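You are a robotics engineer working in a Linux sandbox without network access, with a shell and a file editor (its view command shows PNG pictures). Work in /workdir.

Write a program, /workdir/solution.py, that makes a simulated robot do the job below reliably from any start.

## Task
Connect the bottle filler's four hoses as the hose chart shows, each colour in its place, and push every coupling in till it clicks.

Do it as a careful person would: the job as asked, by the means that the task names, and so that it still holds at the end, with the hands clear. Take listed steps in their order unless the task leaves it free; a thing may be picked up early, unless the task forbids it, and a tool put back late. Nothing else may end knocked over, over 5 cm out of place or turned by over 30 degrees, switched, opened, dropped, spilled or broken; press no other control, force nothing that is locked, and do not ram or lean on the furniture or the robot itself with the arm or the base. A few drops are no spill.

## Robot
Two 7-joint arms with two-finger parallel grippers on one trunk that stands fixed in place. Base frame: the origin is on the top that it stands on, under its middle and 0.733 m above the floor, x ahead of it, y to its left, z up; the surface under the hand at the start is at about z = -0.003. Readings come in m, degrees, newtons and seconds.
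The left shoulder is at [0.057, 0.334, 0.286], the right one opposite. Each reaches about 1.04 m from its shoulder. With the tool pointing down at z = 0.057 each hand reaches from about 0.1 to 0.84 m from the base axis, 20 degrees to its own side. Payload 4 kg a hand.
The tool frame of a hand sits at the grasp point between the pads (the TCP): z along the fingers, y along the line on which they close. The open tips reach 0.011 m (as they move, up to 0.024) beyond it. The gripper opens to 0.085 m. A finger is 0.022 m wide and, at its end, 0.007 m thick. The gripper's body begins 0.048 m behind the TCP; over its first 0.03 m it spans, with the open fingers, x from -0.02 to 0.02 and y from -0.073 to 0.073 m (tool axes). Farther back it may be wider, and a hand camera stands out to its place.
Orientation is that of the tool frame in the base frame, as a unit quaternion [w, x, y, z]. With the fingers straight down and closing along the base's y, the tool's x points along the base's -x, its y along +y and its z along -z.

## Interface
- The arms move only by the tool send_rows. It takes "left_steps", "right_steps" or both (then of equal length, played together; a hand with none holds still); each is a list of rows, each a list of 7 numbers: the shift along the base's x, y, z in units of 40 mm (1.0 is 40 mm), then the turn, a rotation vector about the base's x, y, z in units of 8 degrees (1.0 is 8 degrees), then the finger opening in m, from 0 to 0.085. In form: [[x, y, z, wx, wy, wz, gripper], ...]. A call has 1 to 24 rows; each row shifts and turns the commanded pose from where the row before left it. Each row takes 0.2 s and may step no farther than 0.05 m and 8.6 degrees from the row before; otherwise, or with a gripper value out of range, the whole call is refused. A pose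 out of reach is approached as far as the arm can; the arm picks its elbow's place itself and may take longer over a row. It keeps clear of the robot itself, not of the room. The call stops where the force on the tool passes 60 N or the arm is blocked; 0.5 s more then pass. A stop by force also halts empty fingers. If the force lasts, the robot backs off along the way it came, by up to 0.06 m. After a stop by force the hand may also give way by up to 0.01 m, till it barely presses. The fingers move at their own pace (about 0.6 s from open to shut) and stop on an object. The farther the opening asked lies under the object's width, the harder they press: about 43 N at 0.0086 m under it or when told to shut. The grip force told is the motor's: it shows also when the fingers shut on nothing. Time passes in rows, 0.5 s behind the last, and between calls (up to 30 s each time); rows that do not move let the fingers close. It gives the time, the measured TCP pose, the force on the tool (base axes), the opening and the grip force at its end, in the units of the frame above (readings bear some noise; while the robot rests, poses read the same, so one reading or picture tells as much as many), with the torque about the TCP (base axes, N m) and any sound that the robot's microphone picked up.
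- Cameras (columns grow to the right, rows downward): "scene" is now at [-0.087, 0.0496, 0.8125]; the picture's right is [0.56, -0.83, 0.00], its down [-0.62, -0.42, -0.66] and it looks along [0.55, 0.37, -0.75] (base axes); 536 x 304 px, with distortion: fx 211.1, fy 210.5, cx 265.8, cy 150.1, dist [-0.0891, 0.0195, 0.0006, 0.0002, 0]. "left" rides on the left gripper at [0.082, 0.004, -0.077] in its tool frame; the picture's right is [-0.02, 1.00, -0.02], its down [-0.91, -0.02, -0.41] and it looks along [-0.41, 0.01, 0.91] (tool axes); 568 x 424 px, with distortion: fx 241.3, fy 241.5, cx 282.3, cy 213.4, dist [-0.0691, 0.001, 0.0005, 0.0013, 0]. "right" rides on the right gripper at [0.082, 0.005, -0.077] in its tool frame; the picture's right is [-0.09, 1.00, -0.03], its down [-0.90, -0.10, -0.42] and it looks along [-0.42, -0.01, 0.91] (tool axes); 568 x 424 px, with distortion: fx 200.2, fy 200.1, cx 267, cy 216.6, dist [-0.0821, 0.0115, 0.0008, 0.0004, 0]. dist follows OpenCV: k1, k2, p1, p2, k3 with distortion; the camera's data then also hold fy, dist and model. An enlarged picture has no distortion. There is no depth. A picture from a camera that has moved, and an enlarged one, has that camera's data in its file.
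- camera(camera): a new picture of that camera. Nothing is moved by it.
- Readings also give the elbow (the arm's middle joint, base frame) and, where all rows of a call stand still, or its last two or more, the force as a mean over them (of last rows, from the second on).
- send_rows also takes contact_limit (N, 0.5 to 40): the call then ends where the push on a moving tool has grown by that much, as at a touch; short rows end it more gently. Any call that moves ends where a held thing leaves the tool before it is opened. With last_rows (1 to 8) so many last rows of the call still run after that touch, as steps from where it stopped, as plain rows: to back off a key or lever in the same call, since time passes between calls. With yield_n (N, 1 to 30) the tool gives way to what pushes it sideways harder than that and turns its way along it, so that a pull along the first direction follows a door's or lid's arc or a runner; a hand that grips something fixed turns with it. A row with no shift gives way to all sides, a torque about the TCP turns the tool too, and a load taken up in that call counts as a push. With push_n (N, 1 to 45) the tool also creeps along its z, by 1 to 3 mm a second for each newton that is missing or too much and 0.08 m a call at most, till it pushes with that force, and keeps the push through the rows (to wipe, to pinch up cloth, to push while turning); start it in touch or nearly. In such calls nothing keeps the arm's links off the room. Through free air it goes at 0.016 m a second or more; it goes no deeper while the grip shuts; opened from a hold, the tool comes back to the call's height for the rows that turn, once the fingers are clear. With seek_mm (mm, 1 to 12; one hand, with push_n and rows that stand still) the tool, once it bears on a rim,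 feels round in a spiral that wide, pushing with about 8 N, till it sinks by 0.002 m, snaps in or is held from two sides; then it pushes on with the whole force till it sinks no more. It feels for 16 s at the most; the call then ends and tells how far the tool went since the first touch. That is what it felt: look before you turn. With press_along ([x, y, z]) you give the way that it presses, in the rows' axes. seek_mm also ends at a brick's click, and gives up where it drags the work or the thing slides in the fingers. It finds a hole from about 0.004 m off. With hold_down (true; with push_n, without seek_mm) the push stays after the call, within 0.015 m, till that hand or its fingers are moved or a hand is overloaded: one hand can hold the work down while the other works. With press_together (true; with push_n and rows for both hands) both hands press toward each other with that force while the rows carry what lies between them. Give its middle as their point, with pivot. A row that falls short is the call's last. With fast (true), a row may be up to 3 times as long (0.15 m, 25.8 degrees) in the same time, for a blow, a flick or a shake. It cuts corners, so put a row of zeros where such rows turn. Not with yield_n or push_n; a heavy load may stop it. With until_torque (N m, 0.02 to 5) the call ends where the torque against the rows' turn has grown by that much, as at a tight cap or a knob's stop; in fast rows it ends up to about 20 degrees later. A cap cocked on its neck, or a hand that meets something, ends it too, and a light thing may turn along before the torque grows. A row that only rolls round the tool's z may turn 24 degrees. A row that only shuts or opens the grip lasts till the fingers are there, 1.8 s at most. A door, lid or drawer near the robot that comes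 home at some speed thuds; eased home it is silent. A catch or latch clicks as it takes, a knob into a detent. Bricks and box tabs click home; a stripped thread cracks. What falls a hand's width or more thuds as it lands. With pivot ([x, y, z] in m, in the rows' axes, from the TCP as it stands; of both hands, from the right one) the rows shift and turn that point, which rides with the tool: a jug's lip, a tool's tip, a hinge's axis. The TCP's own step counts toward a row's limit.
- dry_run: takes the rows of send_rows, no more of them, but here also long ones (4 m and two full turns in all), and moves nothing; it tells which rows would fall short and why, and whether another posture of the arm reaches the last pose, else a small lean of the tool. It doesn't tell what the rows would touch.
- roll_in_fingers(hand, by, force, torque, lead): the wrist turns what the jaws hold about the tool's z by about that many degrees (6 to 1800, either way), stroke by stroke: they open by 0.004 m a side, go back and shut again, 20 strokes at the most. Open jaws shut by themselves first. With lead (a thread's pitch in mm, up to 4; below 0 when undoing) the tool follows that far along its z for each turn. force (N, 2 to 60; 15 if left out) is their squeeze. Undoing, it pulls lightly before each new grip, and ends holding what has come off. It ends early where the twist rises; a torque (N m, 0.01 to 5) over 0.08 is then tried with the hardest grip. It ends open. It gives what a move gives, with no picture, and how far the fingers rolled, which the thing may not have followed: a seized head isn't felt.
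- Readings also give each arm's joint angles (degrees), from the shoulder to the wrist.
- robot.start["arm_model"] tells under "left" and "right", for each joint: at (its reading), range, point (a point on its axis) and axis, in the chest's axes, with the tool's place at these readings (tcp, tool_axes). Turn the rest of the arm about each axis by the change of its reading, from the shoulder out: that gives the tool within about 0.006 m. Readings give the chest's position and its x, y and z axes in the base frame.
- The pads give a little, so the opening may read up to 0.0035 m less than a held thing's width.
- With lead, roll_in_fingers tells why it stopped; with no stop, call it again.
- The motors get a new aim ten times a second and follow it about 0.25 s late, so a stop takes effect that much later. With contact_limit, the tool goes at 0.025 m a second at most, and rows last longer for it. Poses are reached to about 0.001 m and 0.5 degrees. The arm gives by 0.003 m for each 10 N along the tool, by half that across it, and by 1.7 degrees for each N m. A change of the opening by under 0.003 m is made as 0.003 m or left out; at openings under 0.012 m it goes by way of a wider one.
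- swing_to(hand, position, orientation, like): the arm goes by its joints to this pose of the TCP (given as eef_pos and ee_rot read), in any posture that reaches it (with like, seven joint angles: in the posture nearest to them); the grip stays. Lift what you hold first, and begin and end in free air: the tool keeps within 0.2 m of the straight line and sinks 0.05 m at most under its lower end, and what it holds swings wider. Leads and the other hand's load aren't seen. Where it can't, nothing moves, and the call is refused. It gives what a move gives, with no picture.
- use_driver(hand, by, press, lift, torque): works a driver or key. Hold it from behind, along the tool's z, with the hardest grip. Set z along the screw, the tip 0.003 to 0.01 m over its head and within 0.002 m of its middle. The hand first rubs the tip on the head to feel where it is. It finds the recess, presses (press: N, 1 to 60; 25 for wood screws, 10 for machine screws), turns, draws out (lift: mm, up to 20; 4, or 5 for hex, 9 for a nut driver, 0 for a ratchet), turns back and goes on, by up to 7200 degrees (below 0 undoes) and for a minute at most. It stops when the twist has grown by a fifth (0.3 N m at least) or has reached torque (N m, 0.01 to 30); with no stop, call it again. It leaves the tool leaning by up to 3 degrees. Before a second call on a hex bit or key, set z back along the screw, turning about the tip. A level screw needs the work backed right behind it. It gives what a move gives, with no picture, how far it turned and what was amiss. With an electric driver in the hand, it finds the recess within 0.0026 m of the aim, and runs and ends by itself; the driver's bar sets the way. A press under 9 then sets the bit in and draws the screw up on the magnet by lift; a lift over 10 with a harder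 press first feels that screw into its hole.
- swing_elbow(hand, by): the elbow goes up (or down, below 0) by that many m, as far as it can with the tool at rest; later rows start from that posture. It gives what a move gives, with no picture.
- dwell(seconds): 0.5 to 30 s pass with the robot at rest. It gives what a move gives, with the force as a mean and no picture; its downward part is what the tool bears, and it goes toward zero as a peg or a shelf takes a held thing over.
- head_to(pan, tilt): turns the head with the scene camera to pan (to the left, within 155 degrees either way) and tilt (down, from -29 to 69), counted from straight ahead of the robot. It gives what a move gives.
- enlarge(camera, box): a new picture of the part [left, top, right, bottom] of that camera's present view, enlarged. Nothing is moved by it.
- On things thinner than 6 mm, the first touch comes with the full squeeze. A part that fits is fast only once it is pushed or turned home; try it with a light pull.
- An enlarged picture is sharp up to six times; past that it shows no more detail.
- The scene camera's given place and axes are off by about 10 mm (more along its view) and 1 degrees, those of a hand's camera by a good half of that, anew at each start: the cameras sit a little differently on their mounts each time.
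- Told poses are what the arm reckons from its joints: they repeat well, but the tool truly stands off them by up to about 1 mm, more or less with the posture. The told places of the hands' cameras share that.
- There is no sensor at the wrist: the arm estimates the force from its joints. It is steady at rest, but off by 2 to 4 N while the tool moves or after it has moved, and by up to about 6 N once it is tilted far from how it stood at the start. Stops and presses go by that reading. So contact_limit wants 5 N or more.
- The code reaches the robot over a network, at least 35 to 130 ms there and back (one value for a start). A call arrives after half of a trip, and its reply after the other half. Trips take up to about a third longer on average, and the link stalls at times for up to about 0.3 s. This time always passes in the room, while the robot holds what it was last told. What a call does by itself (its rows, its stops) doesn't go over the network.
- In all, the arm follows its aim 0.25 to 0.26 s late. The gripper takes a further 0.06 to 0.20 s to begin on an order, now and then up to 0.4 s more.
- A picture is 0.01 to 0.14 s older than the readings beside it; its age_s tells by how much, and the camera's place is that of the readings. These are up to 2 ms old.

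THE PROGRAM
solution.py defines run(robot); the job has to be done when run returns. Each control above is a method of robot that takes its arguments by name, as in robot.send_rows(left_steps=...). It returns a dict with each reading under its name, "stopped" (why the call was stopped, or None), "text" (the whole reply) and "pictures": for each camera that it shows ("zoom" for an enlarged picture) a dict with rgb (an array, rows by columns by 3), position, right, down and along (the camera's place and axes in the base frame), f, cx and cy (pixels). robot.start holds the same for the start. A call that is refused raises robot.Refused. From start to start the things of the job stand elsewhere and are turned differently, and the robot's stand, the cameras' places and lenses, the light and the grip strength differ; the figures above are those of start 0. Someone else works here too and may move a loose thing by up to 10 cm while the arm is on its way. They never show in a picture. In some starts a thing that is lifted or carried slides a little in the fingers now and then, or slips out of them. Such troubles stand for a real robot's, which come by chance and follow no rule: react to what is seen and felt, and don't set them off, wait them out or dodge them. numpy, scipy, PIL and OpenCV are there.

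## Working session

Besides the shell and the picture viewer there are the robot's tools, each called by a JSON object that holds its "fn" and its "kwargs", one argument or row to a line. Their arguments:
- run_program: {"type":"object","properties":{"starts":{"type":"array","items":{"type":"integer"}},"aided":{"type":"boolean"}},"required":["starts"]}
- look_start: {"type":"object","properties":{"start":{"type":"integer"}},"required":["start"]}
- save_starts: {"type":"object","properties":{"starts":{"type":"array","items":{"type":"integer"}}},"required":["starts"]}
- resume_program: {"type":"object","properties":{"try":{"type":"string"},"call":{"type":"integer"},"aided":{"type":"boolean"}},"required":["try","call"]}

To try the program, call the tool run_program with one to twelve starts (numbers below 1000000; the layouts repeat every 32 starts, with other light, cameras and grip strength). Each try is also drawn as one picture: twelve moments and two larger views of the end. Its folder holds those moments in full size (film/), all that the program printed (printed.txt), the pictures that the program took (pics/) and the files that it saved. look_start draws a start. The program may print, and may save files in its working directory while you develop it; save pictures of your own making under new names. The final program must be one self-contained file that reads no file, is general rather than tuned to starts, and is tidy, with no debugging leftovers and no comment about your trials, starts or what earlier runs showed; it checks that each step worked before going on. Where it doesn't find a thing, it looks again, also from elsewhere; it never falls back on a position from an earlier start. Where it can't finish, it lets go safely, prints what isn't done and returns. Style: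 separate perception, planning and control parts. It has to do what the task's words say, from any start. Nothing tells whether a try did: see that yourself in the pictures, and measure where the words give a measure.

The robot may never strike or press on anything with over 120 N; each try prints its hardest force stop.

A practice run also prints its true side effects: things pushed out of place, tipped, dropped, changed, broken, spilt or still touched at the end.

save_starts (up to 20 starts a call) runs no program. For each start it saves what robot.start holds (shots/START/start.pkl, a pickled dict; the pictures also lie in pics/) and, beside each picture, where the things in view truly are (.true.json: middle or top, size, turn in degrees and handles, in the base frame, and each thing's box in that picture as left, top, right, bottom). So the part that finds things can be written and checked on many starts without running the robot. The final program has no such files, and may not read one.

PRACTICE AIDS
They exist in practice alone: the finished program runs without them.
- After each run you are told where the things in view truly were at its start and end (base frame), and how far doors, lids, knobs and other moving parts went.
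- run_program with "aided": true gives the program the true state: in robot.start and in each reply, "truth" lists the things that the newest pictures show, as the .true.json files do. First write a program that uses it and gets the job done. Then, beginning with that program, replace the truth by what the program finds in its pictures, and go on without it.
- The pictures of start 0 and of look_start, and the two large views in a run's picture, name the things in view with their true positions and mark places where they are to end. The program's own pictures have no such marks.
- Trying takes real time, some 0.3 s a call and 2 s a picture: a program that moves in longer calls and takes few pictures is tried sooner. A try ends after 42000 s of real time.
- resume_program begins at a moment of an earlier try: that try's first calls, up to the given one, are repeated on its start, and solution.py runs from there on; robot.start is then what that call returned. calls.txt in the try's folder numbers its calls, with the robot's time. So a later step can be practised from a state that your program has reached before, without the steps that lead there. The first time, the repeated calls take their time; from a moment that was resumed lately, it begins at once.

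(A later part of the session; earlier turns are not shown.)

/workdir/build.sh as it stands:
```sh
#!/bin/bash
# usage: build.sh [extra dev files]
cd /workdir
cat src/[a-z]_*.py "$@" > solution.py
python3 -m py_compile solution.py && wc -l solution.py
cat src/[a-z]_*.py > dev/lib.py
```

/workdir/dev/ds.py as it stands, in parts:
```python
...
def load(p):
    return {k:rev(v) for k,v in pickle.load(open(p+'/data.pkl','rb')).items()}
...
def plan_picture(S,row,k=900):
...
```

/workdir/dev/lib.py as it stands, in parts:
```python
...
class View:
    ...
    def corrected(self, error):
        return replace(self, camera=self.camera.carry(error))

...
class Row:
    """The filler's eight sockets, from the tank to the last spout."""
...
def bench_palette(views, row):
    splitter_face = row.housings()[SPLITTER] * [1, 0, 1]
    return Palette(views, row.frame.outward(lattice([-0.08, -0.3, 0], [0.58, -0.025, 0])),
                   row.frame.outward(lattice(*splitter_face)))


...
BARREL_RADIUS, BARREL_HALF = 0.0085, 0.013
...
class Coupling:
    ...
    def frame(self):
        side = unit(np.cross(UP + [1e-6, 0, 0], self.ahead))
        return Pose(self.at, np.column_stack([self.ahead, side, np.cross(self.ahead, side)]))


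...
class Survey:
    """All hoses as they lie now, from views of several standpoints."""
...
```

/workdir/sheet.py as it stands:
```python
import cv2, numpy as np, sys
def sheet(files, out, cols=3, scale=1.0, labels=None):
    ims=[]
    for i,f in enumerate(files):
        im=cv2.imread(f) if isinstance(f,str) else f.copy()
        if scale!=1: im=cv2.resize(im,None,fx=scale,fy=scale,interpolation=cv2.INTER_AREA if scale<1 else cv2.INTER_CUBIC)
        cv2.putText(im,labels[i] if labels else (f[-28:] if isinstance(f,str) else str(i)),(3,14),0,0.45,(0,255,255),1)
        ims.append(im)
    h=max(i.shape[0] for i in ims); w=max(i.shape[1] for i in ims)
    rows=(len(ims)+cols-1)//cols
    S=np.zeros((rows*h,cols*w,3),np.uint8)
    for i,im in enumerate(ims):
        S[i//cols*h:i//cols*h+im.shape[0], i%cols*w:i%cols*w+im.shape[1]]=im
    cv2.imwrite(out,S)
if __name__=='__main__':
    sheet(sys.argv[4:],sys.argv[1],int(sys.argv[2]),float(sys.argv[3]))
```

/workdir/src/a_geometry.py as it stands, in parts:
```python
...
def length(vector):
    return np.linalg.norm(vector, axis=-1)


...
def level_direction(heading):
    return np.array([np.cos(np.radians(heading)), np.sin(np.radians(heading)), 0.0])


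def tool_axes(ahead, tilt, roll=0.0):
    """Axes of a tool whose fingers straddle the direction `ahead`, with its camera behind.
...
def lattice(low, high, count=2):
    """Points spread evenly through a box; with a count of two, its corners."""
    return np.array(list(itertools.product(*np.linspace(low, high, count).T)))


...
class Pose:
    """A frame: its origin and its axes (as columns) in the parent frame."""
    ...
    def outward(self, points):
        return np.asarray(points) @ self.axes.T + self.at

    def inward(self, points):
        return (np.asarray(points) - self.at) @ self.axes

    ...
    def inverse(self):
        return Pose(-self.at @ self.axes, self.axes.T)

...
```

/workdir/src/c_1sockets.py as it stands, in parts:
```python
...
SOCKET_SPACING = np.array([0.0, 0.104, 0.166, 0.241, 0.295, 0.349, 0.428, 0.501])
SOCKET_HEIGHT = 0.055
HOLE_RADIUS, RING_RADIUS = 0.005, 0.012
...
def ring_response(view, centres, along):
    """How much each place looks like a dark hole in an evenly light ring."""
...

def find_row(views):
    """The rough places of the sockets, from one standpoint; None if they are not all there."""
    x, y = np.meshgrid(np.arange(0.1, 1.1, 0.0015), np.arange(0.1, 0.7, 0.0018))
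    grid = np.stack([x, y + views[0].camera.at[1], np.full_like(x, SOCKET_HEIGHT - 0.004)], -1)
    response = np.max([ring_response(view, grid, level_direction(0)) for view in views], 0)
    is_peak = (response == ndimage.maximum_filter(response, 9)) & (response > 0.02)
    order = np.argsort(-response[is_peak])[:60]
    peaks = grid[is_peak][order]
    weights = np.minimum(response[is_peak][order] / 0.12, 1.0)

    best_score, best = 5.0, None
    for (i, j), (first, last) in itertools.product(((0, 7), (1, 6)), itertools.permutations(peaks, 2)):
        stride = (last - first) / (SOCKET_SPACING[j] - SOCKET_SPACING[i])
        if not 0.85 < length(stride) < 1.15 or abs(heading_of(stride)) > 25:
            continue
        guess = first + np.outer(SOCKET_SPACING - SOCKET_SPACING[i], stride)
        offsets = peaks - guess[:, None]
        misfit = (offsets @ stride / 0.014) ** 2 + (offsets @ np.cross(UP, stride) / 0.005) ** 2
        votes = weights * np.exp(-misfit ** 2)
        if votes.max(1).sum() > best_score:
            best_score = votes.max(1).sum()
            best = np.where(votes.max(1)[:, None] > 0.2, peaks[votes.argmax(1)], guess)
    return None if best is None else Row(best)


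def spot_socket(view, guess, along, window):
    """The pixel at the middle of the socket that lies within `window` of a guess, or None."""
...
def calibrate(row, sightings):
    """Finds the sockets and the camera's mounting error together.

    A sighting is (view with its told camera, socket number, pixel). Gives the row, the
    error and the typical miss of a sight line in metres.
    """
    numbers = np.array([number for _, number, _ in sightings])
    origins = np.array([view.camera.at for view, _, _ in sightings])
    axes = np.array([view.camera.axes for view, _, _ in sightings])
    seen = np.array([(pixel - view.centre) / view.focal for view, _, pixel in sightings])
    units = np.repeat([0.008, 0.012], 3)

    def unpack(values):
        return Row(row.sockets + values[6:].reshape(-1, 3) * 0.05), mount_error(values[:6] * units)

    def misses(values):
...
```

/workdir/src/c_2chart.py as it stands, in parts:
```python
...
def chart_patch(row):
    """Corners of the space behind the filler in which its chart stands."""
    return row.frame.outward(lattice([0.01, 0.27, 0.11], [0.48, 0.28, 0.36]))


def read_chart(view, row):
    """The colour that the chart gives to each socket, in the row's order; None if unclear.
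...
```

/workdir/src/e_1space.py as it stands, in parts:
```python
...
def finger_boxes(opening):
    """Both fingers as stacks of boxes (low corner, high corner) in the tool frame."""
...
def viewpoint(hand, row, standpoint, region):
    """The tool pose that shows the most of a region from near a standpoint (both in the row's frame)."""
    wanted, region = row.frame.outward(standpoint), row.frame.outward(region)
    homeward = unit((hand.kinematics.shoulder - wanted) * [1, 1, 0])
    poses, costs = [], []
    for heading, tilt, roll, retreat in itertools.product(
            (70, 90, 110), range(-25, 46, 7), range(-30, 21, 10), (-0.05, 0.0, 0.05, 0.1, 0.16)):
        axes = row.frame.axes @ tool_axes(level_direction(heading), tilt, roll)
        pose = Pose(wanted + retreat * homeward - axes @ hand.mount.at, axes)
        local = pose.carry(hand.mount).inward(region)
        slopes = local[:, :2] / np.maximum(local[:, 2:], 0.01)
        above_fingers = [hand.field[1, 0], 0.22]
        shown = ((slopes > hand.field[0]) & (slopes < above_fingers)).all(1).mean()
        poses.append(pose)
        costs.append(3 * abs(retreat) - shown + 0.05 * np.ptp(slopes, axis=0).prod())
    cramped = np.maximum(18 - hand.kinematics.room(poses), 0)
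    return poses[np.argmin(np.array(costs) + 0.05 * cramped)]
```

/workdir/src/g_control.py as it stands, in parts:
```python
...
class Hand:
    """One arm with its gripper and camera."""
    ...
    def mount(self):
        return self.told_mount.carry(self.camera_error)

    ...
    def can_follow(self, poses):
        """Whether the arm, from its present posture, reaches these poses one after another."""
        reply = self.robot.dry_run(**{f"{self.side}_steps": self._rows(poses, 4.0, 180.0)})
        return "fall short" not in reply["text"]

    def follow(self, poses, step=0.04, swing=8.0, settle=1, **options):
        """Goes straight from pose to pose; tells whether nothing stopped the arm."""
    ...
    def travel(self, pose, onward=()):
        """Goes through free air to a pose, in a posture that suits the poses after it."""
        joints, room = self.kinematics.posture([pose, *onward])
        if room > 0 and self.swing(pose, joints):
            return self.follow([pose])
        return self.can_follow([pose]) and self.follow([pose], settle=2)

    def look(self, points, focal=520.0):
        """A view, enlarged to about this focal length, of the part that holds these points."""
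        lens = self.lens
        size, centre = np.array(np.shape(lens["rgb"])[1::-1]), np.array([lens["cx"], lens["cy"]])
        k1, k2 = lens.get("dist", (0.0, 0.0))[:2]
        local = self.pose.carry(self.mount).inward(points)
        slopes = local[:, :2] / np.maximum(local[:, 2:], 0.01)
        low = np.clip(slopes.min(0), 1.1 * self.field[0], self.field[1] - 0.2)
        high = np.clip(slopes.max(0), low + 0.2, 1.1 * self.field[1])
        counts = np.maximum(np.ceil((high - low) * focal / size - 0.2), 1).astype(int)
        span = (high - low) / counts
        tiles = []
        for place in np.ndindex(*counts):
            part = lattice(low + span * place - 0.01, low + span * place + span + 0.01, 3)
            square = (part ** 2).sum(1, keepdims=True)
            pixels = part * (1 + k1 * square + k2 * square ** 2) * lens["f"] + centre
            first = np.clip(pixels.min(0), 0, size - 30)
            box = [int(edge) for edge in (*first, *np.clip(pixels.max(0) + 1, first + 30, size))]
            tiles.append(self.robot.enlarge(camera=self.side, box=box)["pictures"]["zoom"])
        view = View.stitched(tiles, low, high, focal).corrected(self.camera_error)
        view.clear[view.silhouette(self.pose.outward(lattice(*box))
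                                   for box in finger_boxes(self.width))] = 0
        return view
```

View /workdir/tmp/b.png

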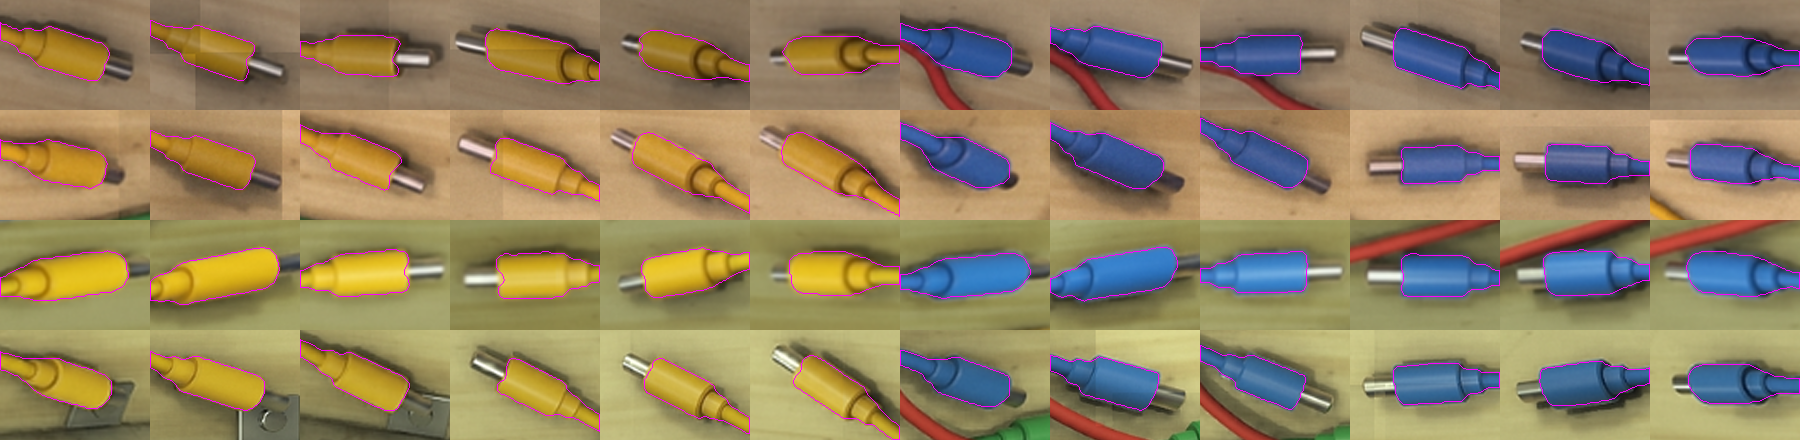

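```bash
cd /workdir
sed -i 's/SOCKET_HEIGHT = 0.055/SOCKET_HEIGHT = 0.054/' src/c_1sockets.py
sed -i 's/range(-25, 46, 7)/range(-25, 67, 7)/' src/e_1space.py
python3 - <<'EOF'
p='/workdir/src/g_control.py'
s=open(p).read()
s=s.replace("self.pose.outward(lattice(*box))\n                                   for box in finger_boxes(self.width))]","self.pose.outward(lattice(low - 0.002, high + 0.002))\n                                   for low, high in finger_boxes(self.width))]")
open(p,'w').write(s)
EOF
cat > src/h_1setup.py <<'EOF'
# ======================================================================================
# The job: getting to know the filler
# ======================================================================================

class CannotFinish(Exception):
    """Raised where the job cannot go on."""


# Widely turned looks at the sockets: the place along the row that is looked at, the camera's
# standpoint in the row's frame, and the tool's heading, tilt and roll.
SOCKET_LOOKS = ((0.25, (0.25, -0.25, 0.28), 85, 25, -10), (0.06, (0.17, -0.20, 0.24), 120, 30, 0),
                (0.08, (0.00, -0.18, 0.25), 90, 15, -20), (0.14, (0.02, -0.20, 0.24), 50, 35, 0),
                (0.38, (0.27, -0.20, 0.23), 45, 35, 0), (0.43, (0.36, -0.19, 0.22), 80, 25, -30),
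                (0.30, (0.28, -0.22, 0.21), 90, 40, -10), (0.20, (0.28, -0.20, 0.24), 130, 25, -10))
CHART_STANDPOINTS = ((0.24, -0.22, 0.28), (0.15, -0.15, 0.30), (0.30, -0.28, 0.25))


def park(hand, side_place):
    """Takes a hand up and back, out of the other one's way."""
    for x, z in ((0.30, 0.50), (0.32, 0.46), (0.36, 0.42)):
        pose = Pose(np.array([x, side_place, z]), hand.pose.axes)
        if hand.can_follow([pose]) and hand.follow([pose]):
            return


def search_row(hand):
    """Looks across the bench from one place after another until the sockets show."""
    near = hand.pose.at[1] + 0.05
    for x, y in ((0.55, 0.0), (0.5, -0.1), (0.5, 0.08), (0.42, -0.03), (0.6, -0.2)):
        if hand.travel(Pose(np.array([x, near + y, 0.31]), tool_axes(level_direction(90), 25))):
            region = lattice([0.15, near + y + 0.08, 0.03], [1.0, near + y + 0.45, 0.08], 3)
            row = find_row(hand.look(region, 600))
            if row:
                return row
    raise CannotFinish("the filler's sockets were not found")


def measure_row(hand, row):
    """Measures every socket from several sides, which also calibrates the hand's camera."""
    sightings = []
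    for count, (place, standpoint, heading, tilt, roll) in enumerate(SOCKET_LOOKS * 2, 1):
        repeated = count > len(SOCKET_LOOKS)
        axes = row.frame.axes @ tool_axes(level_direction(heading), tilt, roll)
        eye = row.frame.outward(standpoint) + repeated * 0.03 * (row.along - row.inward)
        if not hand.travel(Pose(eye - axes @ hand.mount.at, axes)):
            continue
        half = 0.3 if count % len(SOCKET_LOOKS) == 1 else 0.14
        view = hand.look(row.frame.outward(lattice([place - half, -0.02, 0.02], [place + half, 0.02, 0.09])))
        for number, socket in enumerate(row.sockets):
            pixel = spot_socket(view, socket, row.along, 0.022)
            if pixel is not None:
                sightings.append((view.corrected(hand.camera_error.inverse()), number, pixel))
        if not sightings:
            continue
        row, hand.camera_error, miss = calibrate(row, sightings)
        times_seen = np.bincount([number for _, number, _ in sightings], minlength=len(row.sockets))
        if count >= len(SOCKET_LOOKS) and times_seen.min() >= 2 and miss < 0.0006:
            return row
    raise CannotFinish("the sockets could not be measured")


def study_chart(hand, row):
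    patch = chart_patch(row)
    for standpoint in CHART_STANDPOINTS:
        if hand.travel(viewpoint(hand, row, standpoint, patch)):
            reading = read_chart(hand.look(patch), row)
            if reading:
                return reading
    raise CannotFinish("the hose chart could not be read")


def prepare(robot):
    """Gives the hand that is to work, the measured sockets and the colour due in each."""
    left, right = Hand(robot, "left"), Hand(robot, "right")
    park(left, left.pose.at[1] + 0.08)
    hand, row = right, search_row(right)
    if row.sockets[:, 1].mean() > 0.28:
        park(right, right.kinematics.shoulder[1])
        hand = left
    row = measure_row(hand, row)
    return hand, row, study_chart(hand, row)


EOF
python3 - <<'EOF'
p='/workdir/src/c_1sockets.py'
s=open(p).read()
s=s.replace("def find_row(views):","def find_row(view):").replace("views[0].camera","view.camera").replace("np.max([ring_response(view, grid, level_direction(0)) for view in views], 0)","ring_response(view, grid, level_direction(0))")
open(p,'w').write(s)
p='/workdir/src/e_1space.py'
s=open(p).read()
s=s.replace("wanted, region = row.frame.outward(standpoint), row.frame.outward(region)","wanted = row.frame.outward(standpoint)").replace("near a standpoint (both in the row's frame)","near a standpoint in the row's frame")
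open(p,'w').write(s)
p='/workdir/src/c_2chart.py'
s=open(p).read()
s=s.replace("[0.48, 0.28, 0.36]))","[0.48, 0.28, 0.36], 4))").replace("Corners of the space","Points of the space")
open(p,'w').write(s)
EOF
cat > dev/hooks.py <<'EOF'
import pickle, sys, time, traceback
np.set_printoptions(precision=4,suppress=True,linewidth=200)
D={'truth':{},'looks':[]}
def plain(x):
    if isinstance(x,View): return dict(rgb=cv2.imencode('.png',x.rgb,[cv2.IMWRITE_PNG_COMPRESSION,1])[1],clear=cv2.imencode('.png',x.clear)[1],at=x.camera.at,axes=x.camera.axes,f=x.focal,c=x.centre)
    if isinstance(x,list): return [plain(y) for y in x]
    return x
def dump(name,d): pickle.dump({k:plain(v) for k,v in d.items()},open(name,'wb'))
def after(owner,name):
    def deco(f):
        old=getattr(owner,name) if owner else globals()[name]
        def new(*a,**k):
            r=old(*a,**k); f(r,*a,**k); return r
        if owner: setattr(owner,name,new)
        else: globals()[name]=new
    return deco
@after(Hand,'travel')
def _(r,h,pose,*a,**k):
    if not r or length(h.pose.at-pose.at)>0.004: print('TRAVEL',r,pose.at,h.pose.at,h.joints,h.reading['stopped'])
EOF
cat > dev/collect.py <<'EOF'
@after(Hand,'look')
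def _(v,h,*a,**k): D['looks'].append(v)
@after(None,'calibrate')
def _(r,row,S): print('cal',np.bincount([n for _,n,_ in S],minlength=8),round(r[2]*1000,2),r[1].at,r[0].frame.at,round(r[0].scale,3))
def run(robot):
    sys.stdout=open('log.txt','w',buffering=1)
    try:
        h,row,chart=prepare(robot); print(chart,h.reading['time'])
        D.update(side=h.side,sockets=row.sockets,survey=[],chart=D['looks'][-1],start={k:v for k,v in robot.start.items() if k in('arm_model','chest position')})
        reg=row.frame.outward(lattice([-0.12,-0.36,0.01],[0.63,0.0,0.03],5))
        for c in [(0.38,-0.33,0.36),(0.22,-0.08,0.35),(0.06,-0.31,0.36)]:
            if h.travel(viewpoint(h,row,c,reg)):
                D['survey'].append(h.look(reg))
                for t in robot.camera(camera=h.side).get('truth',[]): D['truth'][(t['name'],tuple(np.round(t['centre'],2)))]=t
    except Exception: print(traceback.format_exc())
    dump('data.pkl',D)
EOF
./build.sh dev/hooks.py dev/collect.py
```

```text
947 solution.py
```

{"fn": "run_program", "kwargs": {
  "starts": [163,165,167,169,171,175,177,178,183,184,188,190],
  "aided": true
}}

```text
start 163: the program ran to its end; ended at 62 s after 58 calls; force stops 0; side effects: none; picture: runs/015_start163/film.png
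truly, at the start (base frame, m): red hose middle [0.516, -0.109, 0.004]; red hose coupling middle [0.343, -0.058, 0.005], turned 70.0 degrees; red hose coupling middle [0.688, -0.144, 0.007], turned -90.0 degrees; blue hose middle [0.506, -0.143, 0.003]; blue hose coupling middle [0.327, -0.16, 0.005], turned 96.0 degrees; blue hose coupling middle [0.686, -0.128, 0.005], turned -73.0 degrees; yellow hose middle [0.664, 0.012, 0.002]; yellow hose coupling middle [0.488, -0.025, 0.005], turned -77.0 degrees; yellow hose coupling middle [0.841, 0.024, 0.005], turned 76.0 degrees; green hose middle [0.559, 0.062, 0.002]; green hose coupling middle [0.38, 0.039, 0.005], turned -86.0 degrees; green hose coupling middle [0.735, 0.079, 0.005], turned 79.0 degrees; hose chart middle [0.514, 0.388, 0.248], turned 5.0 degrees
truly, at the end (base frame, m): red hose middle [0.516, -0.109, 0.004]; red hose coupling middle [0.343, -0.058, 0.005], turned 70.0 degrees; red hose coupling middle [0.688, -0.144, 0.007], turned -90.0 degrees; blue hose middle [0.506, -0.143, 0.003]; blue hose coupling middle [0.327, -0.16, 0.005], turned 96.0 degrees; blue hose coupling middle [0.686, -0.128, 0.005], turned -73.0 degrees; yellow hose middle [0.664, 0.012, 0.002]; yellow hose coupling middle [0.488, -0.025, 0.005], turned -77.0 degrees; yellow hose coupling middle [0.841, 0.024, 0.005], turned 76.0 degrees; green hose middle [0.559, 0.062, 0.002]; green hose coupling middle [0.38, 0.039, 0.005], turned -86.0 degrees; green hose coupling middle [0.735, 0.079, 0.005], turned 79.0 degrees; hose chart middle [0.514, 0.388, 0.248], turned 5.0 degrees

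start 165: the program ran to its end; ended at 55 s after 41 calls; force stops 0; side effects: none; picture: runs/015_start165/film.png
truly, at the start (base frame, m): red hose middle [0.446, -0.109, -0.003]; red hose coupling middle [0.272, -0.071, 0.0], turned 81.0 degrees; red hose coupling middle [0.62, -0.148, 0.0], turned 84.0 degrees; blue hose middle [0.61, -0.079, -0.003]; blue hose coupling middle [0.432, -0.087, 0.0], turned -91.0 degrees; blue hose coupling middle [0.788, -0.071, 0.0], turned 95.0 degrees; yellow hose middle [0.677, 0.013, 0.0]; yellow hose coupling middle [0.506, 0.062, 0.0], turned 68.0 degrees; yellow hose coupling middle [0.848, -0.038, 0.0], turned -104.0 degrees; green hose middle [0.477, 0.026, -0.003]; green hose coupling middle [0.3, 0.012, 0.0], turned -89.0 degrees; green hose coupling middle [0.646, 0.074, 0.0], turned 126.0 degrees; hose chart middle [0.524, 0.378, 0.239], turned 2.0 degrees; small empty bottle middle [0.719, 0.25, 0.048], turned -126.0 degrees
truly, at the end (base frame, m): red hose middle [0.446, -0.109, -0.003]; red hose coupling middle [0.272, -0.071, 0.0], turned 81.0 degrees; red hose coupling middle [0.62, -0.148, 0.0], turned 84.0 degrees; blue hose middle [0.61, -0.079, -0.003]; blue hose coupling middle [0.432, -0.087, 0.0], turned -91.0 degrees; blue hose coupling middle [0.788, -0.071, 0.0], turned 95.0 degrees; yellow hose middle [0.677, 0.013, 0.0]; yellow hose coupling middle [0.506, 0.062, 0.0], turned 68.0 degrees; yellow hose coupling middle [0.848, -0.038, 0.0], turned -104.0 degrees; green hose middle [0.477, 0.026, -0.003]; green hose coupling middle [0.3, 0.012, 0.0], turned -89.0 degrees; green hose coupling middle [0.646, 0.074, 0.0], turned 126.0 degrees; hose chart middle [0.524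, 0.378, 0.239], turned 2.0 degrees; small empty bottle middle [0.719, 0.25, 0.048], turned -126.0 degrees

start 167: the program ran to its end; ended at 66 s after 62 calls; force stops 0; side effects: none; picture: runs/015_start167/film.png
truly, at the start (base frame, m): red hose middle [0.462, -0.126, 0.002]; red hose coupling middle [0.289, -0.113, 0.004], turned -68.0 degrees; red hose coupling middle [0.638, -0.151, 0.002], turned 83.0 degrees; blue hose middle [0.521, -0.108, 0.002]; blue hose coupling middle [0.342, -0.106, 0.002], turned 82.0 degrees; blue hose coupling middle [0.699, -0.094, 0.002], turned -80.0 degrees; yellow hose middle [0.695, 0.084, 0.0]; yellow hose coupling middle [0.517, 0.075, 0.003], turned -88.0 degrees; yellow hose coupling middle [0.872, 0.078, 0.003], turned 72.0 degrees; green hose middle [0.464, -0.026, 0.0]; green hose coupling middle [0.286, -0.007, 0.003], turned 87.0 degrees; green hose coupling middle [0.642, -0.031, 0.003], turned 102.0 degrees; hose chart middle [0.592, 0.384, 0.253], turned -1.0 degrees; small empty bottle middle [0.768, 0.258, 0.049], turned -170.0 degrees
truly, at the end (base frame, m): red hose middle [0.462, -0.126, 0.002]; red hose coupling middle [0.289, -0.113, 0.004], turned -68.0 degrees; red hose coupling middle [0.638, -0.151, 0.002], turned 83.0 degrees; blue hose middle [0.521, -0.108, 0.002]; blue hose coupling middle [0.342, -0.106, 0.002], turned 82.0 degrees; blue hose coupling middle [0.699, -0.094, 0.002], turned -80.0 degrees; yellow hose middle [0.695, 0.084, 0.0]; yellow hose coupling middle [0.517, 0.075, 0.003], turned -88.0 degrees; yellow hose coupling middle [0.872, 0.078, 0.003], turned 72.0 degrees; green hose middle [0.464, -0.026, 0.0]; green hose coupling middle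 [0.286, -0.007, 0.003], turned 87.0 degrees; green hose coupling middle [0.642, -0.031, 0.003], turned 102.0 degrees; hose chart middle [0.592, 0.384, 0.253], turned -1.0 degrees

start 169: the program ran to its end; ended at 72 s after 59 calls; force stops 0; side effects: none; picture: runs/015_start169/film.png
truly, at the start (base frame, m): red hose middle [0.383, -0.122, 0.001]; red hose coupling middle [0.213, -0.158, 0.001], turned 87.0 degrees; red hose coupling middle [0.557, -0.091, 0.002], turned -62.0 degrees; blue hose middle [0.479, -0.119, -0.001]; blue hose coupling middle [0.301, -0.111, 0.001], turned -93.0 degrees; blue hose coupling middle [0.657, -0.127, 0.001], turned 89.0 degrees; yellow hose middle [0.593, -0.028, -0.001]; yellow hose coupling middle [0.417, -0.018, 0.001], turned -86.0 degrees; yellow hose coupling middle [0.753, -0.092, 0.001], turned 46.0 degrees; green hose middle [0.464, 0.028, -0.001]; green hose coupling middle [0.286, 0.01, 0.001], turned -85.0 degrees; green hose coupling middle [0.642, 0.037, 0.001], turned 93.0 degrees; hose chart middle [0.524, 0.355, 0.249], turned -7.0 degrees; small empty bottle middle [0.677, 0.164, 0.048], turned -143.0 degrees
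truly, at the end (base frame, m): red hose middle [0.383, -0.122, 0.001]; red hose coupling middle [0.213, -0.158, 0.001], turned 87.0 degrees; red hose coupling middle [0.557, -0.091, 0.002], turned -62.0 degrees; blue hose middle [0.479, -0.119, -0.001]; blue hose coupling middle [0.301, -0.111, 0.001], turned -93.0 degrees; blue hose coupling middle [0.657, -0.127, 0.001], turned 89.0 degrees; yellow hose middle [0.593, -0.028, -0.001]; yellow hose coupling middle [0.417, -0.018, 0.001], turned -86.0 degrees; yellow hose coupling middle [0.753, -0.092, 0.001], turned 46.0 degrees; green hose middle [0.464, 0.028, -0.001]; green hose coupling middle [0.286, 0.01, 0.001], turned -85.0 degrees; green hose coupling middle [0.642, 0.037, 0.001], turned 93.0 degrees; hose chart middle [0.524, 0.355, 0.249], turned -7.0 degrees

start 171: the program ran to its end; ended at 74 s after 66 calls; force stops 0; side effects: none; picture: runs/015_start171/film.png
truly, at the start (base frame, m): red hose middle [0.548, -0.08, 0.0]; red hose coupling middle [0.376, -0.127, 0.003], turned -77.0 degrees; red hose coupling middle [0.727, -0.059, 0.003], turned 94.0 degrees; blue hose middle [0.429, 0.031, 0.0]; blue hose coupling middle [0.263, -0.038, 0.002], turned -67.0 degrees; blue hose coupling middle [0.593, 0.105, 0.002], turned 114.0 degrees; yellow hose middle [0.653, 0.016, -0.001]; yellow hose coupling middle [0.473, -0.002, 0.003], turned -95.0 degrees; yellow hose coupling middle [0.829, 0.051, 0.003], turned 149.0 degrees; green hose middle [0.507, -0.032, 0.0]; green hose coupling middle [0.344, -0.096, 0.003], turned -56.0 degrees; green hose coupling middle [0.684, -0.018, 0.003], turned 82.0 degrees; hose chart middle [0.517, 0.377, 0.25], turned 4.0 degrees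; small empty bottle middle [0.685, 0.22, 0.048], turned 157.0 degrees
truly, at the end (base frame, m): red hose middle [0.548, -0.08, 0.0]; red hose coupling middle [0.376, -0.127, 0.003], turned -77.0 degrees; red hose coupling middle [0.727, -0.059, 0.003], turned 94.0 degrees; blue hose middle [0.429, 0.031, 0.0]; blue hose coupling middle [0.263, -0.038, 0.002], turned -67.0 degrees; blue hose coupling middle [0.593, 0.105, 0.002], turned 114.0 degrees; yellow hose middle [0.653, 0.016, -0.001]; yellow hose coupling middle [0.473, -0.002, 0.003], turned -95.0 degrees; yellow hose coupling middle [0.829, 0.051, 0.003], turned 149.0 degrees; green hose middle [0.507, -0.032, 0.0]; green hose coupling middle [0.344, -0.096, 0.003], turned -56.0 degrees; green hose coupling middle [0.684, -0.018, 0.003], turned 82.0 degrees; hose chart middle [0.517, 0.377, 0.25], turned 4.0 degrees

start 175: the program ran to its end; ended at 75 s after 64 calls; force stops 0; side effects: none; picture: runs/015_start175/film.png
truly, at the start (base frame, m): red hose middle [0.424, -0.153, 0.005]; red hose coupling middle [0.245, -0.142, 0.008], turned 89.0 degrees; red hose coupling middle [0.6, -0.191, 0.008], turned -112.0 degrees; blue hose middle [0.518, -0.096, 0.005]; blue hose coupling middle [0.342, -0.075, 0.008], turned 81.0 degrees; blue hose coupling middle [0.691, -0.137, 0.008], turned -102.0 degrees; yellow hose middle [0.49, 0.04, 0.006]; yellow hose coupling middle [0.319, 0.095, 0.008], turned -105.0 degrees; yellow hose coupling middle [0.664, -0.008, 0.01], turned 58.0 degrees; green hose middle [0.504, -0.01, 0.006]; green hose coupling middle [0.326, -0.023, 0.008], turned -99.0 degrees; green hose coupling middle [0.677, 0.037, 0.009], turned 56.0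 degrees; hose chart middle [0.528, 0.357, 0.254], turned -4.0 degrees; small empty bottle middle [0.74, 0.22, 0.056], turned 156.0 degrees
truly, at the end (base frame, m): red hose middle [0.424, -0.153, 0.005]; red hose coupling middle [0.245, -0.142, 0.008], turned 89.0 degrees; red hose coupling middle [0.6, -0.191, 0.008], turned -112.0 degrees; blue hose middle [0.518, -0.096, 0.005]; blue hose coupling middle [0.342, -0.075, 0.008], turned 81.0 degrees; blue hose coupling middle [0.691, -0.137, 0.008], turned -102.0 degrees; yellow hose middle [0.49, 0.04, 0.006]; yellow hose coupling middle [0.319, 0.095, 0.008], turned -105.0 degrees; yellow hose coupling middle [0.664, -0.008, 0.01], turned 58.0 degrees; green hose middle [0.504, -0.01, 0.006]; green hose coupling middle [0.326, -0.023, 0.008], turned -99.0 degrees; green hose coupling middle [0.677, 0.037, 0.009], turned 56.0 degrees; hose chart middle [0.528, 0.357, 0.254], turned -4.0 degrees

start 177: the program ran to its end; ended at 57 s after 41 calls; force stops 0; side effects: none; picture: runs/015_start177/film.png
truly, at the start (base frame, m): red hose middle [0.374, -0.02, 0.004]; red hose coupling middle [0.196, -0.035, 0.007], turned -89.0 degrees; red hose coupling middle [0.554, -0.017, 0.007], turned 89.0 degrees; blue hose middle [0.413, 0.127, 0.004]; blue hose coupling middle [0.235, 0.122, 0.007], turned -85.0 degrees; blue hose coupling middle [0.592, 0.114, 0.007], turned -114.0 degrees; yellow hose middle [0.626, 0.124, 0.004]; yellow hose coupling middle [0.464, 0.184, 0.007], turned -100.0 degrees; yellow hose coupling middle [0.779, 0.05, 0.007], turned 45.0 degrees; green hose middle [0.516, 0.125, 0.008]; green hose coupling middle [0.339, 0.096, 0.007], turned -80.0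 degrees; green hose coupling middle [0.689, 0.167, 0.006], turned 98.0 degrees; hose chart middle [0.493, 0.474, 0.243], turned 1.0 degrees
truly, at the end (base frame, m): red hose middle [0.374, -0.02, 0.004]; red hose coupling middle [0.196, -0.035, 0.007], turned -89.0 degrees; red hose coupling middle [0.554, -0.017, 0.007], turned 89.0 degrees; blue hose middle [0.413, 0.127, 0.004]; blue hose coupling middle [0.235, 0.122, 0.007], turned -85.0 degrees; blue hose coupling middle [0.592, 0.114, 0.007], turned -114.0 degrees; yellow hose middle [0.626, 0.124, 0.004]; yellow hose coupling middle [0.464, 0.184, 0.007], turned -100.0 degrees; yellow hose coupling middle [0.779, 0.05, 0.007], turned 45.0 degrees; green hose middle [0.516, 0.125, 0.008]; green hose coupling middle [0.339, 0.096, 0.007], turned -80.0 degrees; green hose coupling middle [0.689, 0.167, 0.006], turned 98.0 degrees; small empty bottle middle [0.665, 0.269, 0.052], turned -159.0 degrees; hose chart middle [0.493, 0.474, 0.243], turned 1.0 degrees; stove wick middle [0.896, 0.024, 0.032], turned 146.0 degrees; small empty bottle middle [0.789, 0.313, 0.052], turned 153.0 degrees

start 178: the program ran to its end; ended at 69 s after 64 calls; force stops 0; side effects: none; picture: runs/015_start178/film.png
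truly, at the start (base frame, m): red hose middle [0.382, -0.208, -0.002]; red hose coupling middle [0.216, -0.267, 0.0], turned 103.0 degrees; red hose coupling middle [0.554, -0.158, 0.0], turned -53.0 degrees; blue hose middle [0.482, -0.182, -0.003]; blue hose coupling middle [0.31, -0.13, 0.0], turned -108.0 degrees; blue hose coupling middle [0.652, -0.242, 0.0], turned 64.0 degrees; yellow hose middle [0.477, -0.069, -0.003]; yellow hose coupling middle [0.297, -0.071, 0.0], turned 82.0 degrees; yellow hose coupling middle [0.649, -0.029, 0.0], turned -65.0 degrees; green hose middle [0.556, -0.064, -0.001]; green hose coupling middle [0.383, -0.015, -0.001], turned -111.0 degrees; green hose coupling middle [0.733, -0.082, -0.001], turned 87.0 degrees; hose chart middle [0.551, 0.288, 0.246], turned 0.0 degrees
truly, at the end (base frame, m): red hose middle [0.382, -0.208, -0.002]; red hose coupling middle [0.216, -0.267, 0.0], turned 103.0 degrees; red hose coupling middle [0.554, -0.158, 0.0], turned -53.0 degrees; blue hose middle [0.482, -0.182, -0.003]; blue hose coupling middle [0.31, -0.13, 0.0], turned -108.0 degrees; blue hose coupling middle [0.652, -0.242, 0.0], turned 64.0 degrees; yellow hose middle [0.477, -0.069, -0.003]; yellow hose coupling middle [0.297, -0.071, 0.0], turned 82.0 degrees; yellow hose coupling middle [0.649, -0.029, 0.0], turned -65.0 degrees; green hose middle [0.556, -0.064, -0.001]; green hose coupling middle [0.383, -0.015, -0.001], turned -111.0 degrees; green hose coupling middle [0.733, -0.082, -0.001], turned 87.0 degrees; hose chart middle [0.551, 0.288, 0.246], turned 0.0 degrees

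start 183: the program ran to its end; ended at 63 s after 56 calls; force stops 0; side effects: none; picture: runs/015_start183/film.png
truly, at the start (base frame, m): red hose middle [0.446, -0.129, 0.0]; red hose coupling middle [0.271, -0.158, 0.003], turned -80.0 degrees; red hose coupling middle [0.624, -0.11, 0.003], turned 93.0 degrees; blue hose middle [0.504, -0.01, 0.0]; blue hose coupling middle [0.327, 0.013, 0.003], turned 86.0 degrees; blue hose coupling middle [0.679, -0.039, 0.003], turned 84.0 degrees; yellow hose middle [0.513, 0.062, 0.002]; yellow hose coupling middle [0.337, 0.029, 0.003], turned -80.0 degrees; yellow hose coupling middle [0.684, 0.109, 0.003], turned 103.0 degrees; green hose middle [0.603, 0.059, 0.0]; green hose coupling middle [0.426, 0.083, 0.003], turned -98.0 degrees; green hose coupling middle [0.778, 0.025, 0.003], turned 77.0 degrees; hose chart middle [0.572, 0.394, 0.256], turned 0.0 degrees
truly, at the end (base frame, m): red hose middle [0.446, -0.129, 0.0]; red hose coupling middle [0.271, -0.158, 0.003], turned -80.0 degrees; red hose coupling middle [0.624, -0.11, 0.003], turned 93.0 degrees; blue hose middle [0.504, -0.01, 0.0]; blue hose coupling middle [0.327, 0.013, 0.003], turned 86.0 degrees; blue hose coupling middle [0.679, -0.039, 0.003], turned 84.0 degrees; yellow hose middle [0.513, 0.062, 0.002]; yellow hose coupling middle [0.337, 0.029, 0.003], turned -80.0 degrees; yellow hose coupling middle [0.684, 0.109, 0.003], turned 103.0 degrees; green hose middle [0.603, 0.059, 0.0]; green hose coupling middle [0.426, 0.083, 0.003], turned -98.0 degrees; green hose coupling middle [0.778, 0.025, 0.003], turned 77.0 degrees; hose chart middle [0.572, 0.394, 0.256], turned 0.0 degrees

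start 184: the program ran to its end; ended at 58 s after 41 calls; force stops 0; side effects: none; picture: runs/015_start184/film.png
truly, at the start (base frame, m): red hose middle [0.479, -0.133, 0.004]; red hose coupling middle [0.305, -0.146, 0.007], turned 73.0 degrees; red hose coupling middle [0.645, -0.07, 0.007], turned -63.0 degrees; blue hose middle [0.537, -0.065, 0.004]; blue hose coupling middle [0.359, -0.077, 0.007], turned -83.0 degrees; blue hose coupling middle [0.714, -0.046, 0.007], turned 87.0 degrees; yellow hose middle [0.629, 0.0, 0.004]; yellow hose coupling middle [0.453, -0.026, 0.006], turned 103.0 degrees; yellow hose coupling middle [0.807, -0.013, 0.006], turned -101.0 degrees; green hose middle [0.61, 0.082, 0.004]; green hose coupling middle [0.437, 0.048, 0.007], turned 85.0 degrees; green hose coupling middle [0.784, 0.123, 0.007], turned -79.0 degrees; hose chart middle [0.511, 0.392, 0.243], turned 5.0 degrees
truly, at the end (base frame, m): red hose middle [0.479, -0.133, 0.004]; red hose coupling middle [0.305, -0.146, 0.007], turned 73.0 degrees; red hose coupling middle [0.645, -0.07, 0.007], turned -63.0 degrees; blue hose middle [0.537, -0.065, 0.004]; blue hose coupling middle [0.359, -0.077, 0.007], turned -83.0 degrees; blue hose coupling middle [0.714, -0.046, 0.007], turned 87.0 degrees; yellow hose middle [0.629, 0.0, 0.004]; yellow hose coupling middle [0.453, -0.026, 0.006], turned 103.0 degrees; yellow hose coupling middle [0.807, -0.013, 0.006], turned -101.0 degrees; green hose middle [0.61, 0.082, 0.004]; green hose coupling middle [0.437, 0.048, 0.007], turned 85.0 degrees; green hose coupling middle [0.784, 0.123, 0.007], turned -79.0 degrees; small empty bottle middle [0.676, 0.212, 0.055], turned 165.0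 degrees; hose chart middle [0.511, 0.392, 0.243], turned 5.0 degrees; narrow flame sleeve middle [0.936, 0.119, 0.045], turned -137.0 degrees; small empty bottle middle [0.813, 0.251, 0.055], turned -141.0 degrees

start 188: the program ran to its end; ended at 69 s after 63 calls; force stops 0; side effects: none; picture: runs/015_start188/film.png
truly, at the start (base frame, m): red hose middle [0.519, -0.113, 0.0]; red hose coupling middle [0.342, -0.13, 0.003], turned -87.0 degrees; red hose coupling middle [0.697, -0.106, 0.003], turned 91.0 degrees; blue hose middle [0.558, -0.056, 0.0]; blue hose coupling middle [0.38, -0.062, 0.002], turned -91.0 degrees; blue hose coupling middle [0.731, -0.048, 0.002], turned 74.0 degrees; yellow hose middle [0.707, 0.062, 0.0]; yellow hose coupling middle [0.535, 0.02, 0.003], turned -76.0 degrees; yellow hose coupling middle [0.878, 0.103, 0.003], turned 91.0 degrees; green hose middle [0.474, 0.0, 0.001]; green hose coupling middle [0.305, -0.016, 0.002], turned 100.0 degrees; green hose coupling middle [0.646, -0.008, 0.003], turned -42.0 degrees; hose chart middle [0.518, 0.379, 0.251], turned 2.0 degrees; small empty bottle middle [0.706, 0.204, 0.049], turned 134.0 degrees
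truly, at the end (base frame, m): red hose middle [0.519, -0.113, 0.0]; red hose coupling middle [0.342, -0.13, 0.003], turned -87.0 degrees; red hose coupling middle [0.697, -0.106, 0.003], turned 91.0 degrees; blue hose middle [0.558, -0.056, 0.0]; blue hose coupling middle [0.38, -0.062, 0.002], turned -91.0 degrees; blue hose coupling middle [0.731, -0.048, 0.002], turned 74.0 degrees; yellow hose middle [0.707, 0.062, 0.0]; yellow hose coupling middle [0.535, 0.02, 0.003], turned -76.0 degrees; yellow hose coupling middle [0.878, 0.103, 0.003], turned 91.0 degrees; green hose middle [0.474, 0.0, 0.001]; green hose coupling middle [0.305, -0.016, 0.002], turned 100.0 degrees; green hose coupling middle [0.646, -0.008, 0.003], turned -42.0 degrees; hose chart middle [0.518, 0.379, 0.251], turned 2.0 degrees

start 190: the program ran to its end; ended at 65 s after 58 calls; force stops 0; side effects: none; picture: runs/015_start190/film.png
truly, at the start (base frame, m): red hose middle [0.557, -0.184, -0.001]; red hose coupling middle [0.379, -0.201, 0.002], turned 93.0 degrees; red hose coupling middle [0.734, -0.159, 0.002], turned -82.0 degrees; blue hose middle [0.558, -0.107, -0.001]; blue hose coupling middle [0.38, -0.107, 0.002], turned -87.0 degrees; blue hose coupling middle [0.736, -0.124, 0.002], turned 84.0 degrees; yellow hose middle [0.67, 0.003, -0.001]; yellow hose coupling middle [0.494, -0.001, 0.002], turned -83.0 degrees; yellow hose coupling middle [0.847, -0.017, 0.002], turned 79.0 degrees; green hose middle [0.566, 0.03, -0.001]; green hose coupling middle [0.412, -0.046, 0.002], turned 123.0 degrees; green hose coupling middle [0.738, 0.069, 0.002], turned -79.0 degrees; hose chart middle [0.557, 0.327, 0.25], turned 3.0 degrees
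truly, at the end (base frame, m): red hose middle [0.557, -0.184, -0.001]; red hose coupling middle [0.379, -0.201, 0.002], turned 93.0 degrees; red hose coupling middle [0.734, -0.159, 0.002], turned -82.0 degrees; blue hose middle [0.558, -0.107, -0.001]; blue hose coupling middle [0.38, -0.107, 0.002], turned -87.0 degrees; blue hose coupling middle [0.736, -0.124, 0.002], turned 84.0 degrees; yellow hose middle [0.67, 0.003, -0.001]; yellow hose coupling middle [0.494, -0.001, 0.002], turned -83.0 degrees; yellow hose coupling middle [0.847, -0.017, 0.002], turned 79.0 degrees; green hose middle [0.566, 0.03, -0.001]; green hose coupling middle [0.412, -0.046, 0.002], turned 123.0 degrees; green hose coupling middle [0.738, 0.069, 0.002], turned -79.0 degrees; hose chart middle [0.557, 0.327, 0.25], turned 3.0 degrees
```

```bash
cd /workdir; for d in runs/015_*; do echo "$d $(grep -c ^cal $d/log.txt) $(grep ^cal $d/log.txt | tail -1)"; grep -v ^cal $d/log.txt | grep -v "^('red', 'red', 'blue', 'blue', 'yellow', 'green', 'green', 'yellow')" | tail -3| cut -c1-200; done; cat > tmp/t.py <<'EOF'
import sys; sys.path.insert(0,'/workdir/dev')
from ds import *
import time,lib
A=[]
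for d in sorted(glob.glob('runs/015_*')):
    D=load(d)
    if 'survey' not in D: continue
    row=Row(D['sockets']); S=Survey(D['survey'],bench_palette(D['survey'],row),row); E=[]
    for c in S.couplings:
        T=np.array([t['centre'] for t in D['truth'].values() if t['name']==c.colour+' hose coupling']); T=T[np.argmin(length(T-c.at))]
        E.append([*(1000*c.frame.inward(T)-[2,0,0]),np.degrees(c.ahead[2]),1000*(row.frame.inward(c.at)[2]-row.scale*BARREL_RADIUS)])
    E=np.array(E); print(d[-3:],len(E),np.median(E,0).round(1),np.abs(E).max(0).round(1))
    A.append(plan_picture(S,row,520)[:240])
sheet(A,'tmp/b.png',4,1)
EOF
python3 tmp/t.py
```

```text
runs/015_start163 8 cal [3 5 6 5 5 4 4 3] 0.45 [ 0.0003 -0.0007 -0.0032] [ 0.292   0.0964 -0.0044] 0.981
('red', 'blue', 'red', 'blue', 'yellow', 'green', 'green', 'yellow') 46.5
runs/015_start165 8 cal [4 5 6 6 5 5 4 3] 0.12 [-0.0022 -0.0022  0.0081] [ 0.2912  0.0968 -0.0078] 0.894
    raise CannotFinish("the hose chart could not be read")
<run_path>.CannotFinish: the hose chart could not be read

runs/015_start167 8 cal [3 5 6 6 5 5 4 3] 0.15 [0.0005 0.0021 0.0053] [ 0.3482  0.1301 -0.004 ] 0.901
runs/015_start169 8 cal [4 5 6 5 6 5 4 3] 0.09 [ 0.0045  0.     -0.0112] [ 0.2705  0.1168 -0.006 ] 0.899
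runs/015_start171 8 cal [4 5 6 6 5 5 4 3] 0.18 [-0.0021 -0.0029  0.0041] [ 0.2868  0.1005 -0.0056] 0.965
('red', 'blue', 'red', 'blue', 'yellow', 'green', 'green', 'yellow') 55.3
runs/015_start175 8 cal [3 5 6 5 6 5 4 3] 0.17 [-0.0003  0.0055  0.0108] [ 0.2725  0.1119 -0.0001] 0.984
runs/015_start177 8 cal [3 5 6 6 6 5 4 3] 0.13 [ 0.001  -0.0011  0.0003] [ 0.2551  0.1958 -0.0004] 0.934
    raise CannotFinish("the hose chart could not be read")
<run_path>.CannotFinish: the hose chart could not be read

runs/015_start178 8 cal [4 5 6 6 6 5 4 3] 0.09 [-0.0003 -0.002   0.0038] [ 0.282   0.0366 -0.008 ] 0.965
runs/015_start183 8 cal [3 5 6 6 6 5 4 3] 0.09 [-0.0009  0.0051  0.0054] [ 0.3257  0.1243 -0.0047] 0.898
runs/015_start184 8 cal [3 5 6 6 5 5 4 3] 0.19 [-0.0084 -0.0018  0.0003] [ 0.2884  0.0999 -0.0007] 0.939
    raise CannotFinish("the hose chart could not be read")
<run_path>.CannotFinish: the hose chart could not be read

runs/015_start188 8 cal [4 5 6 6 5 5 4 3] 0.12 [ 0.0029  0.0051 -0.0066] [ 0.309   0.1027 -0.0036] 0.889
runs/015_start190 8 cal [3 5 6 6 5 5 4 3] 0.14 [ 0.0006 -0.0005  0.0019] [ 0.3344  0.0785 -0.0056] 0.901
163 8 [ 0.1  0.5  0.8 -0.9  0.4] [ 1.6  1.   3.1 11.   2.1]
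167 7 [ 0.2  0.3 -0.5 -1.1 -0.2] [ 0.9  1.2  1.4 11.7  1.1]
169 8 [ 0.1  0.2 -0.1 -0.9 -0.4] [0.7 0.9 0.8 2.5 0.6]
171 8 [ 0.2  0.3  0.4 -0.5 -0.2] [2.7 1.7 0.7 1.9 0.4]
175 8 [ 0.  -0.  -0.2  0.4  0.2] [ 4.2  0.8  1.  17.2  1.1]
178 8 [ 0.4  0.2 -0.6 -0.1  0.2] [0.9 0.7 1.  2.9 0.9]
183 8 [-0.5 -0.5  0.3  1.9 -0.3] [0.7 1.1 1.1 6.9 1.2]
188 8 [ 0.1 -0.1 -0.7 -2.1 -0.6] [1.4 1.3 1.9 6.8 1.3]
190 8 [ 0.2 -0.3  0.4 -0.6 -0.4] [1.7 1.7 1.3 4.6 1.4]
```

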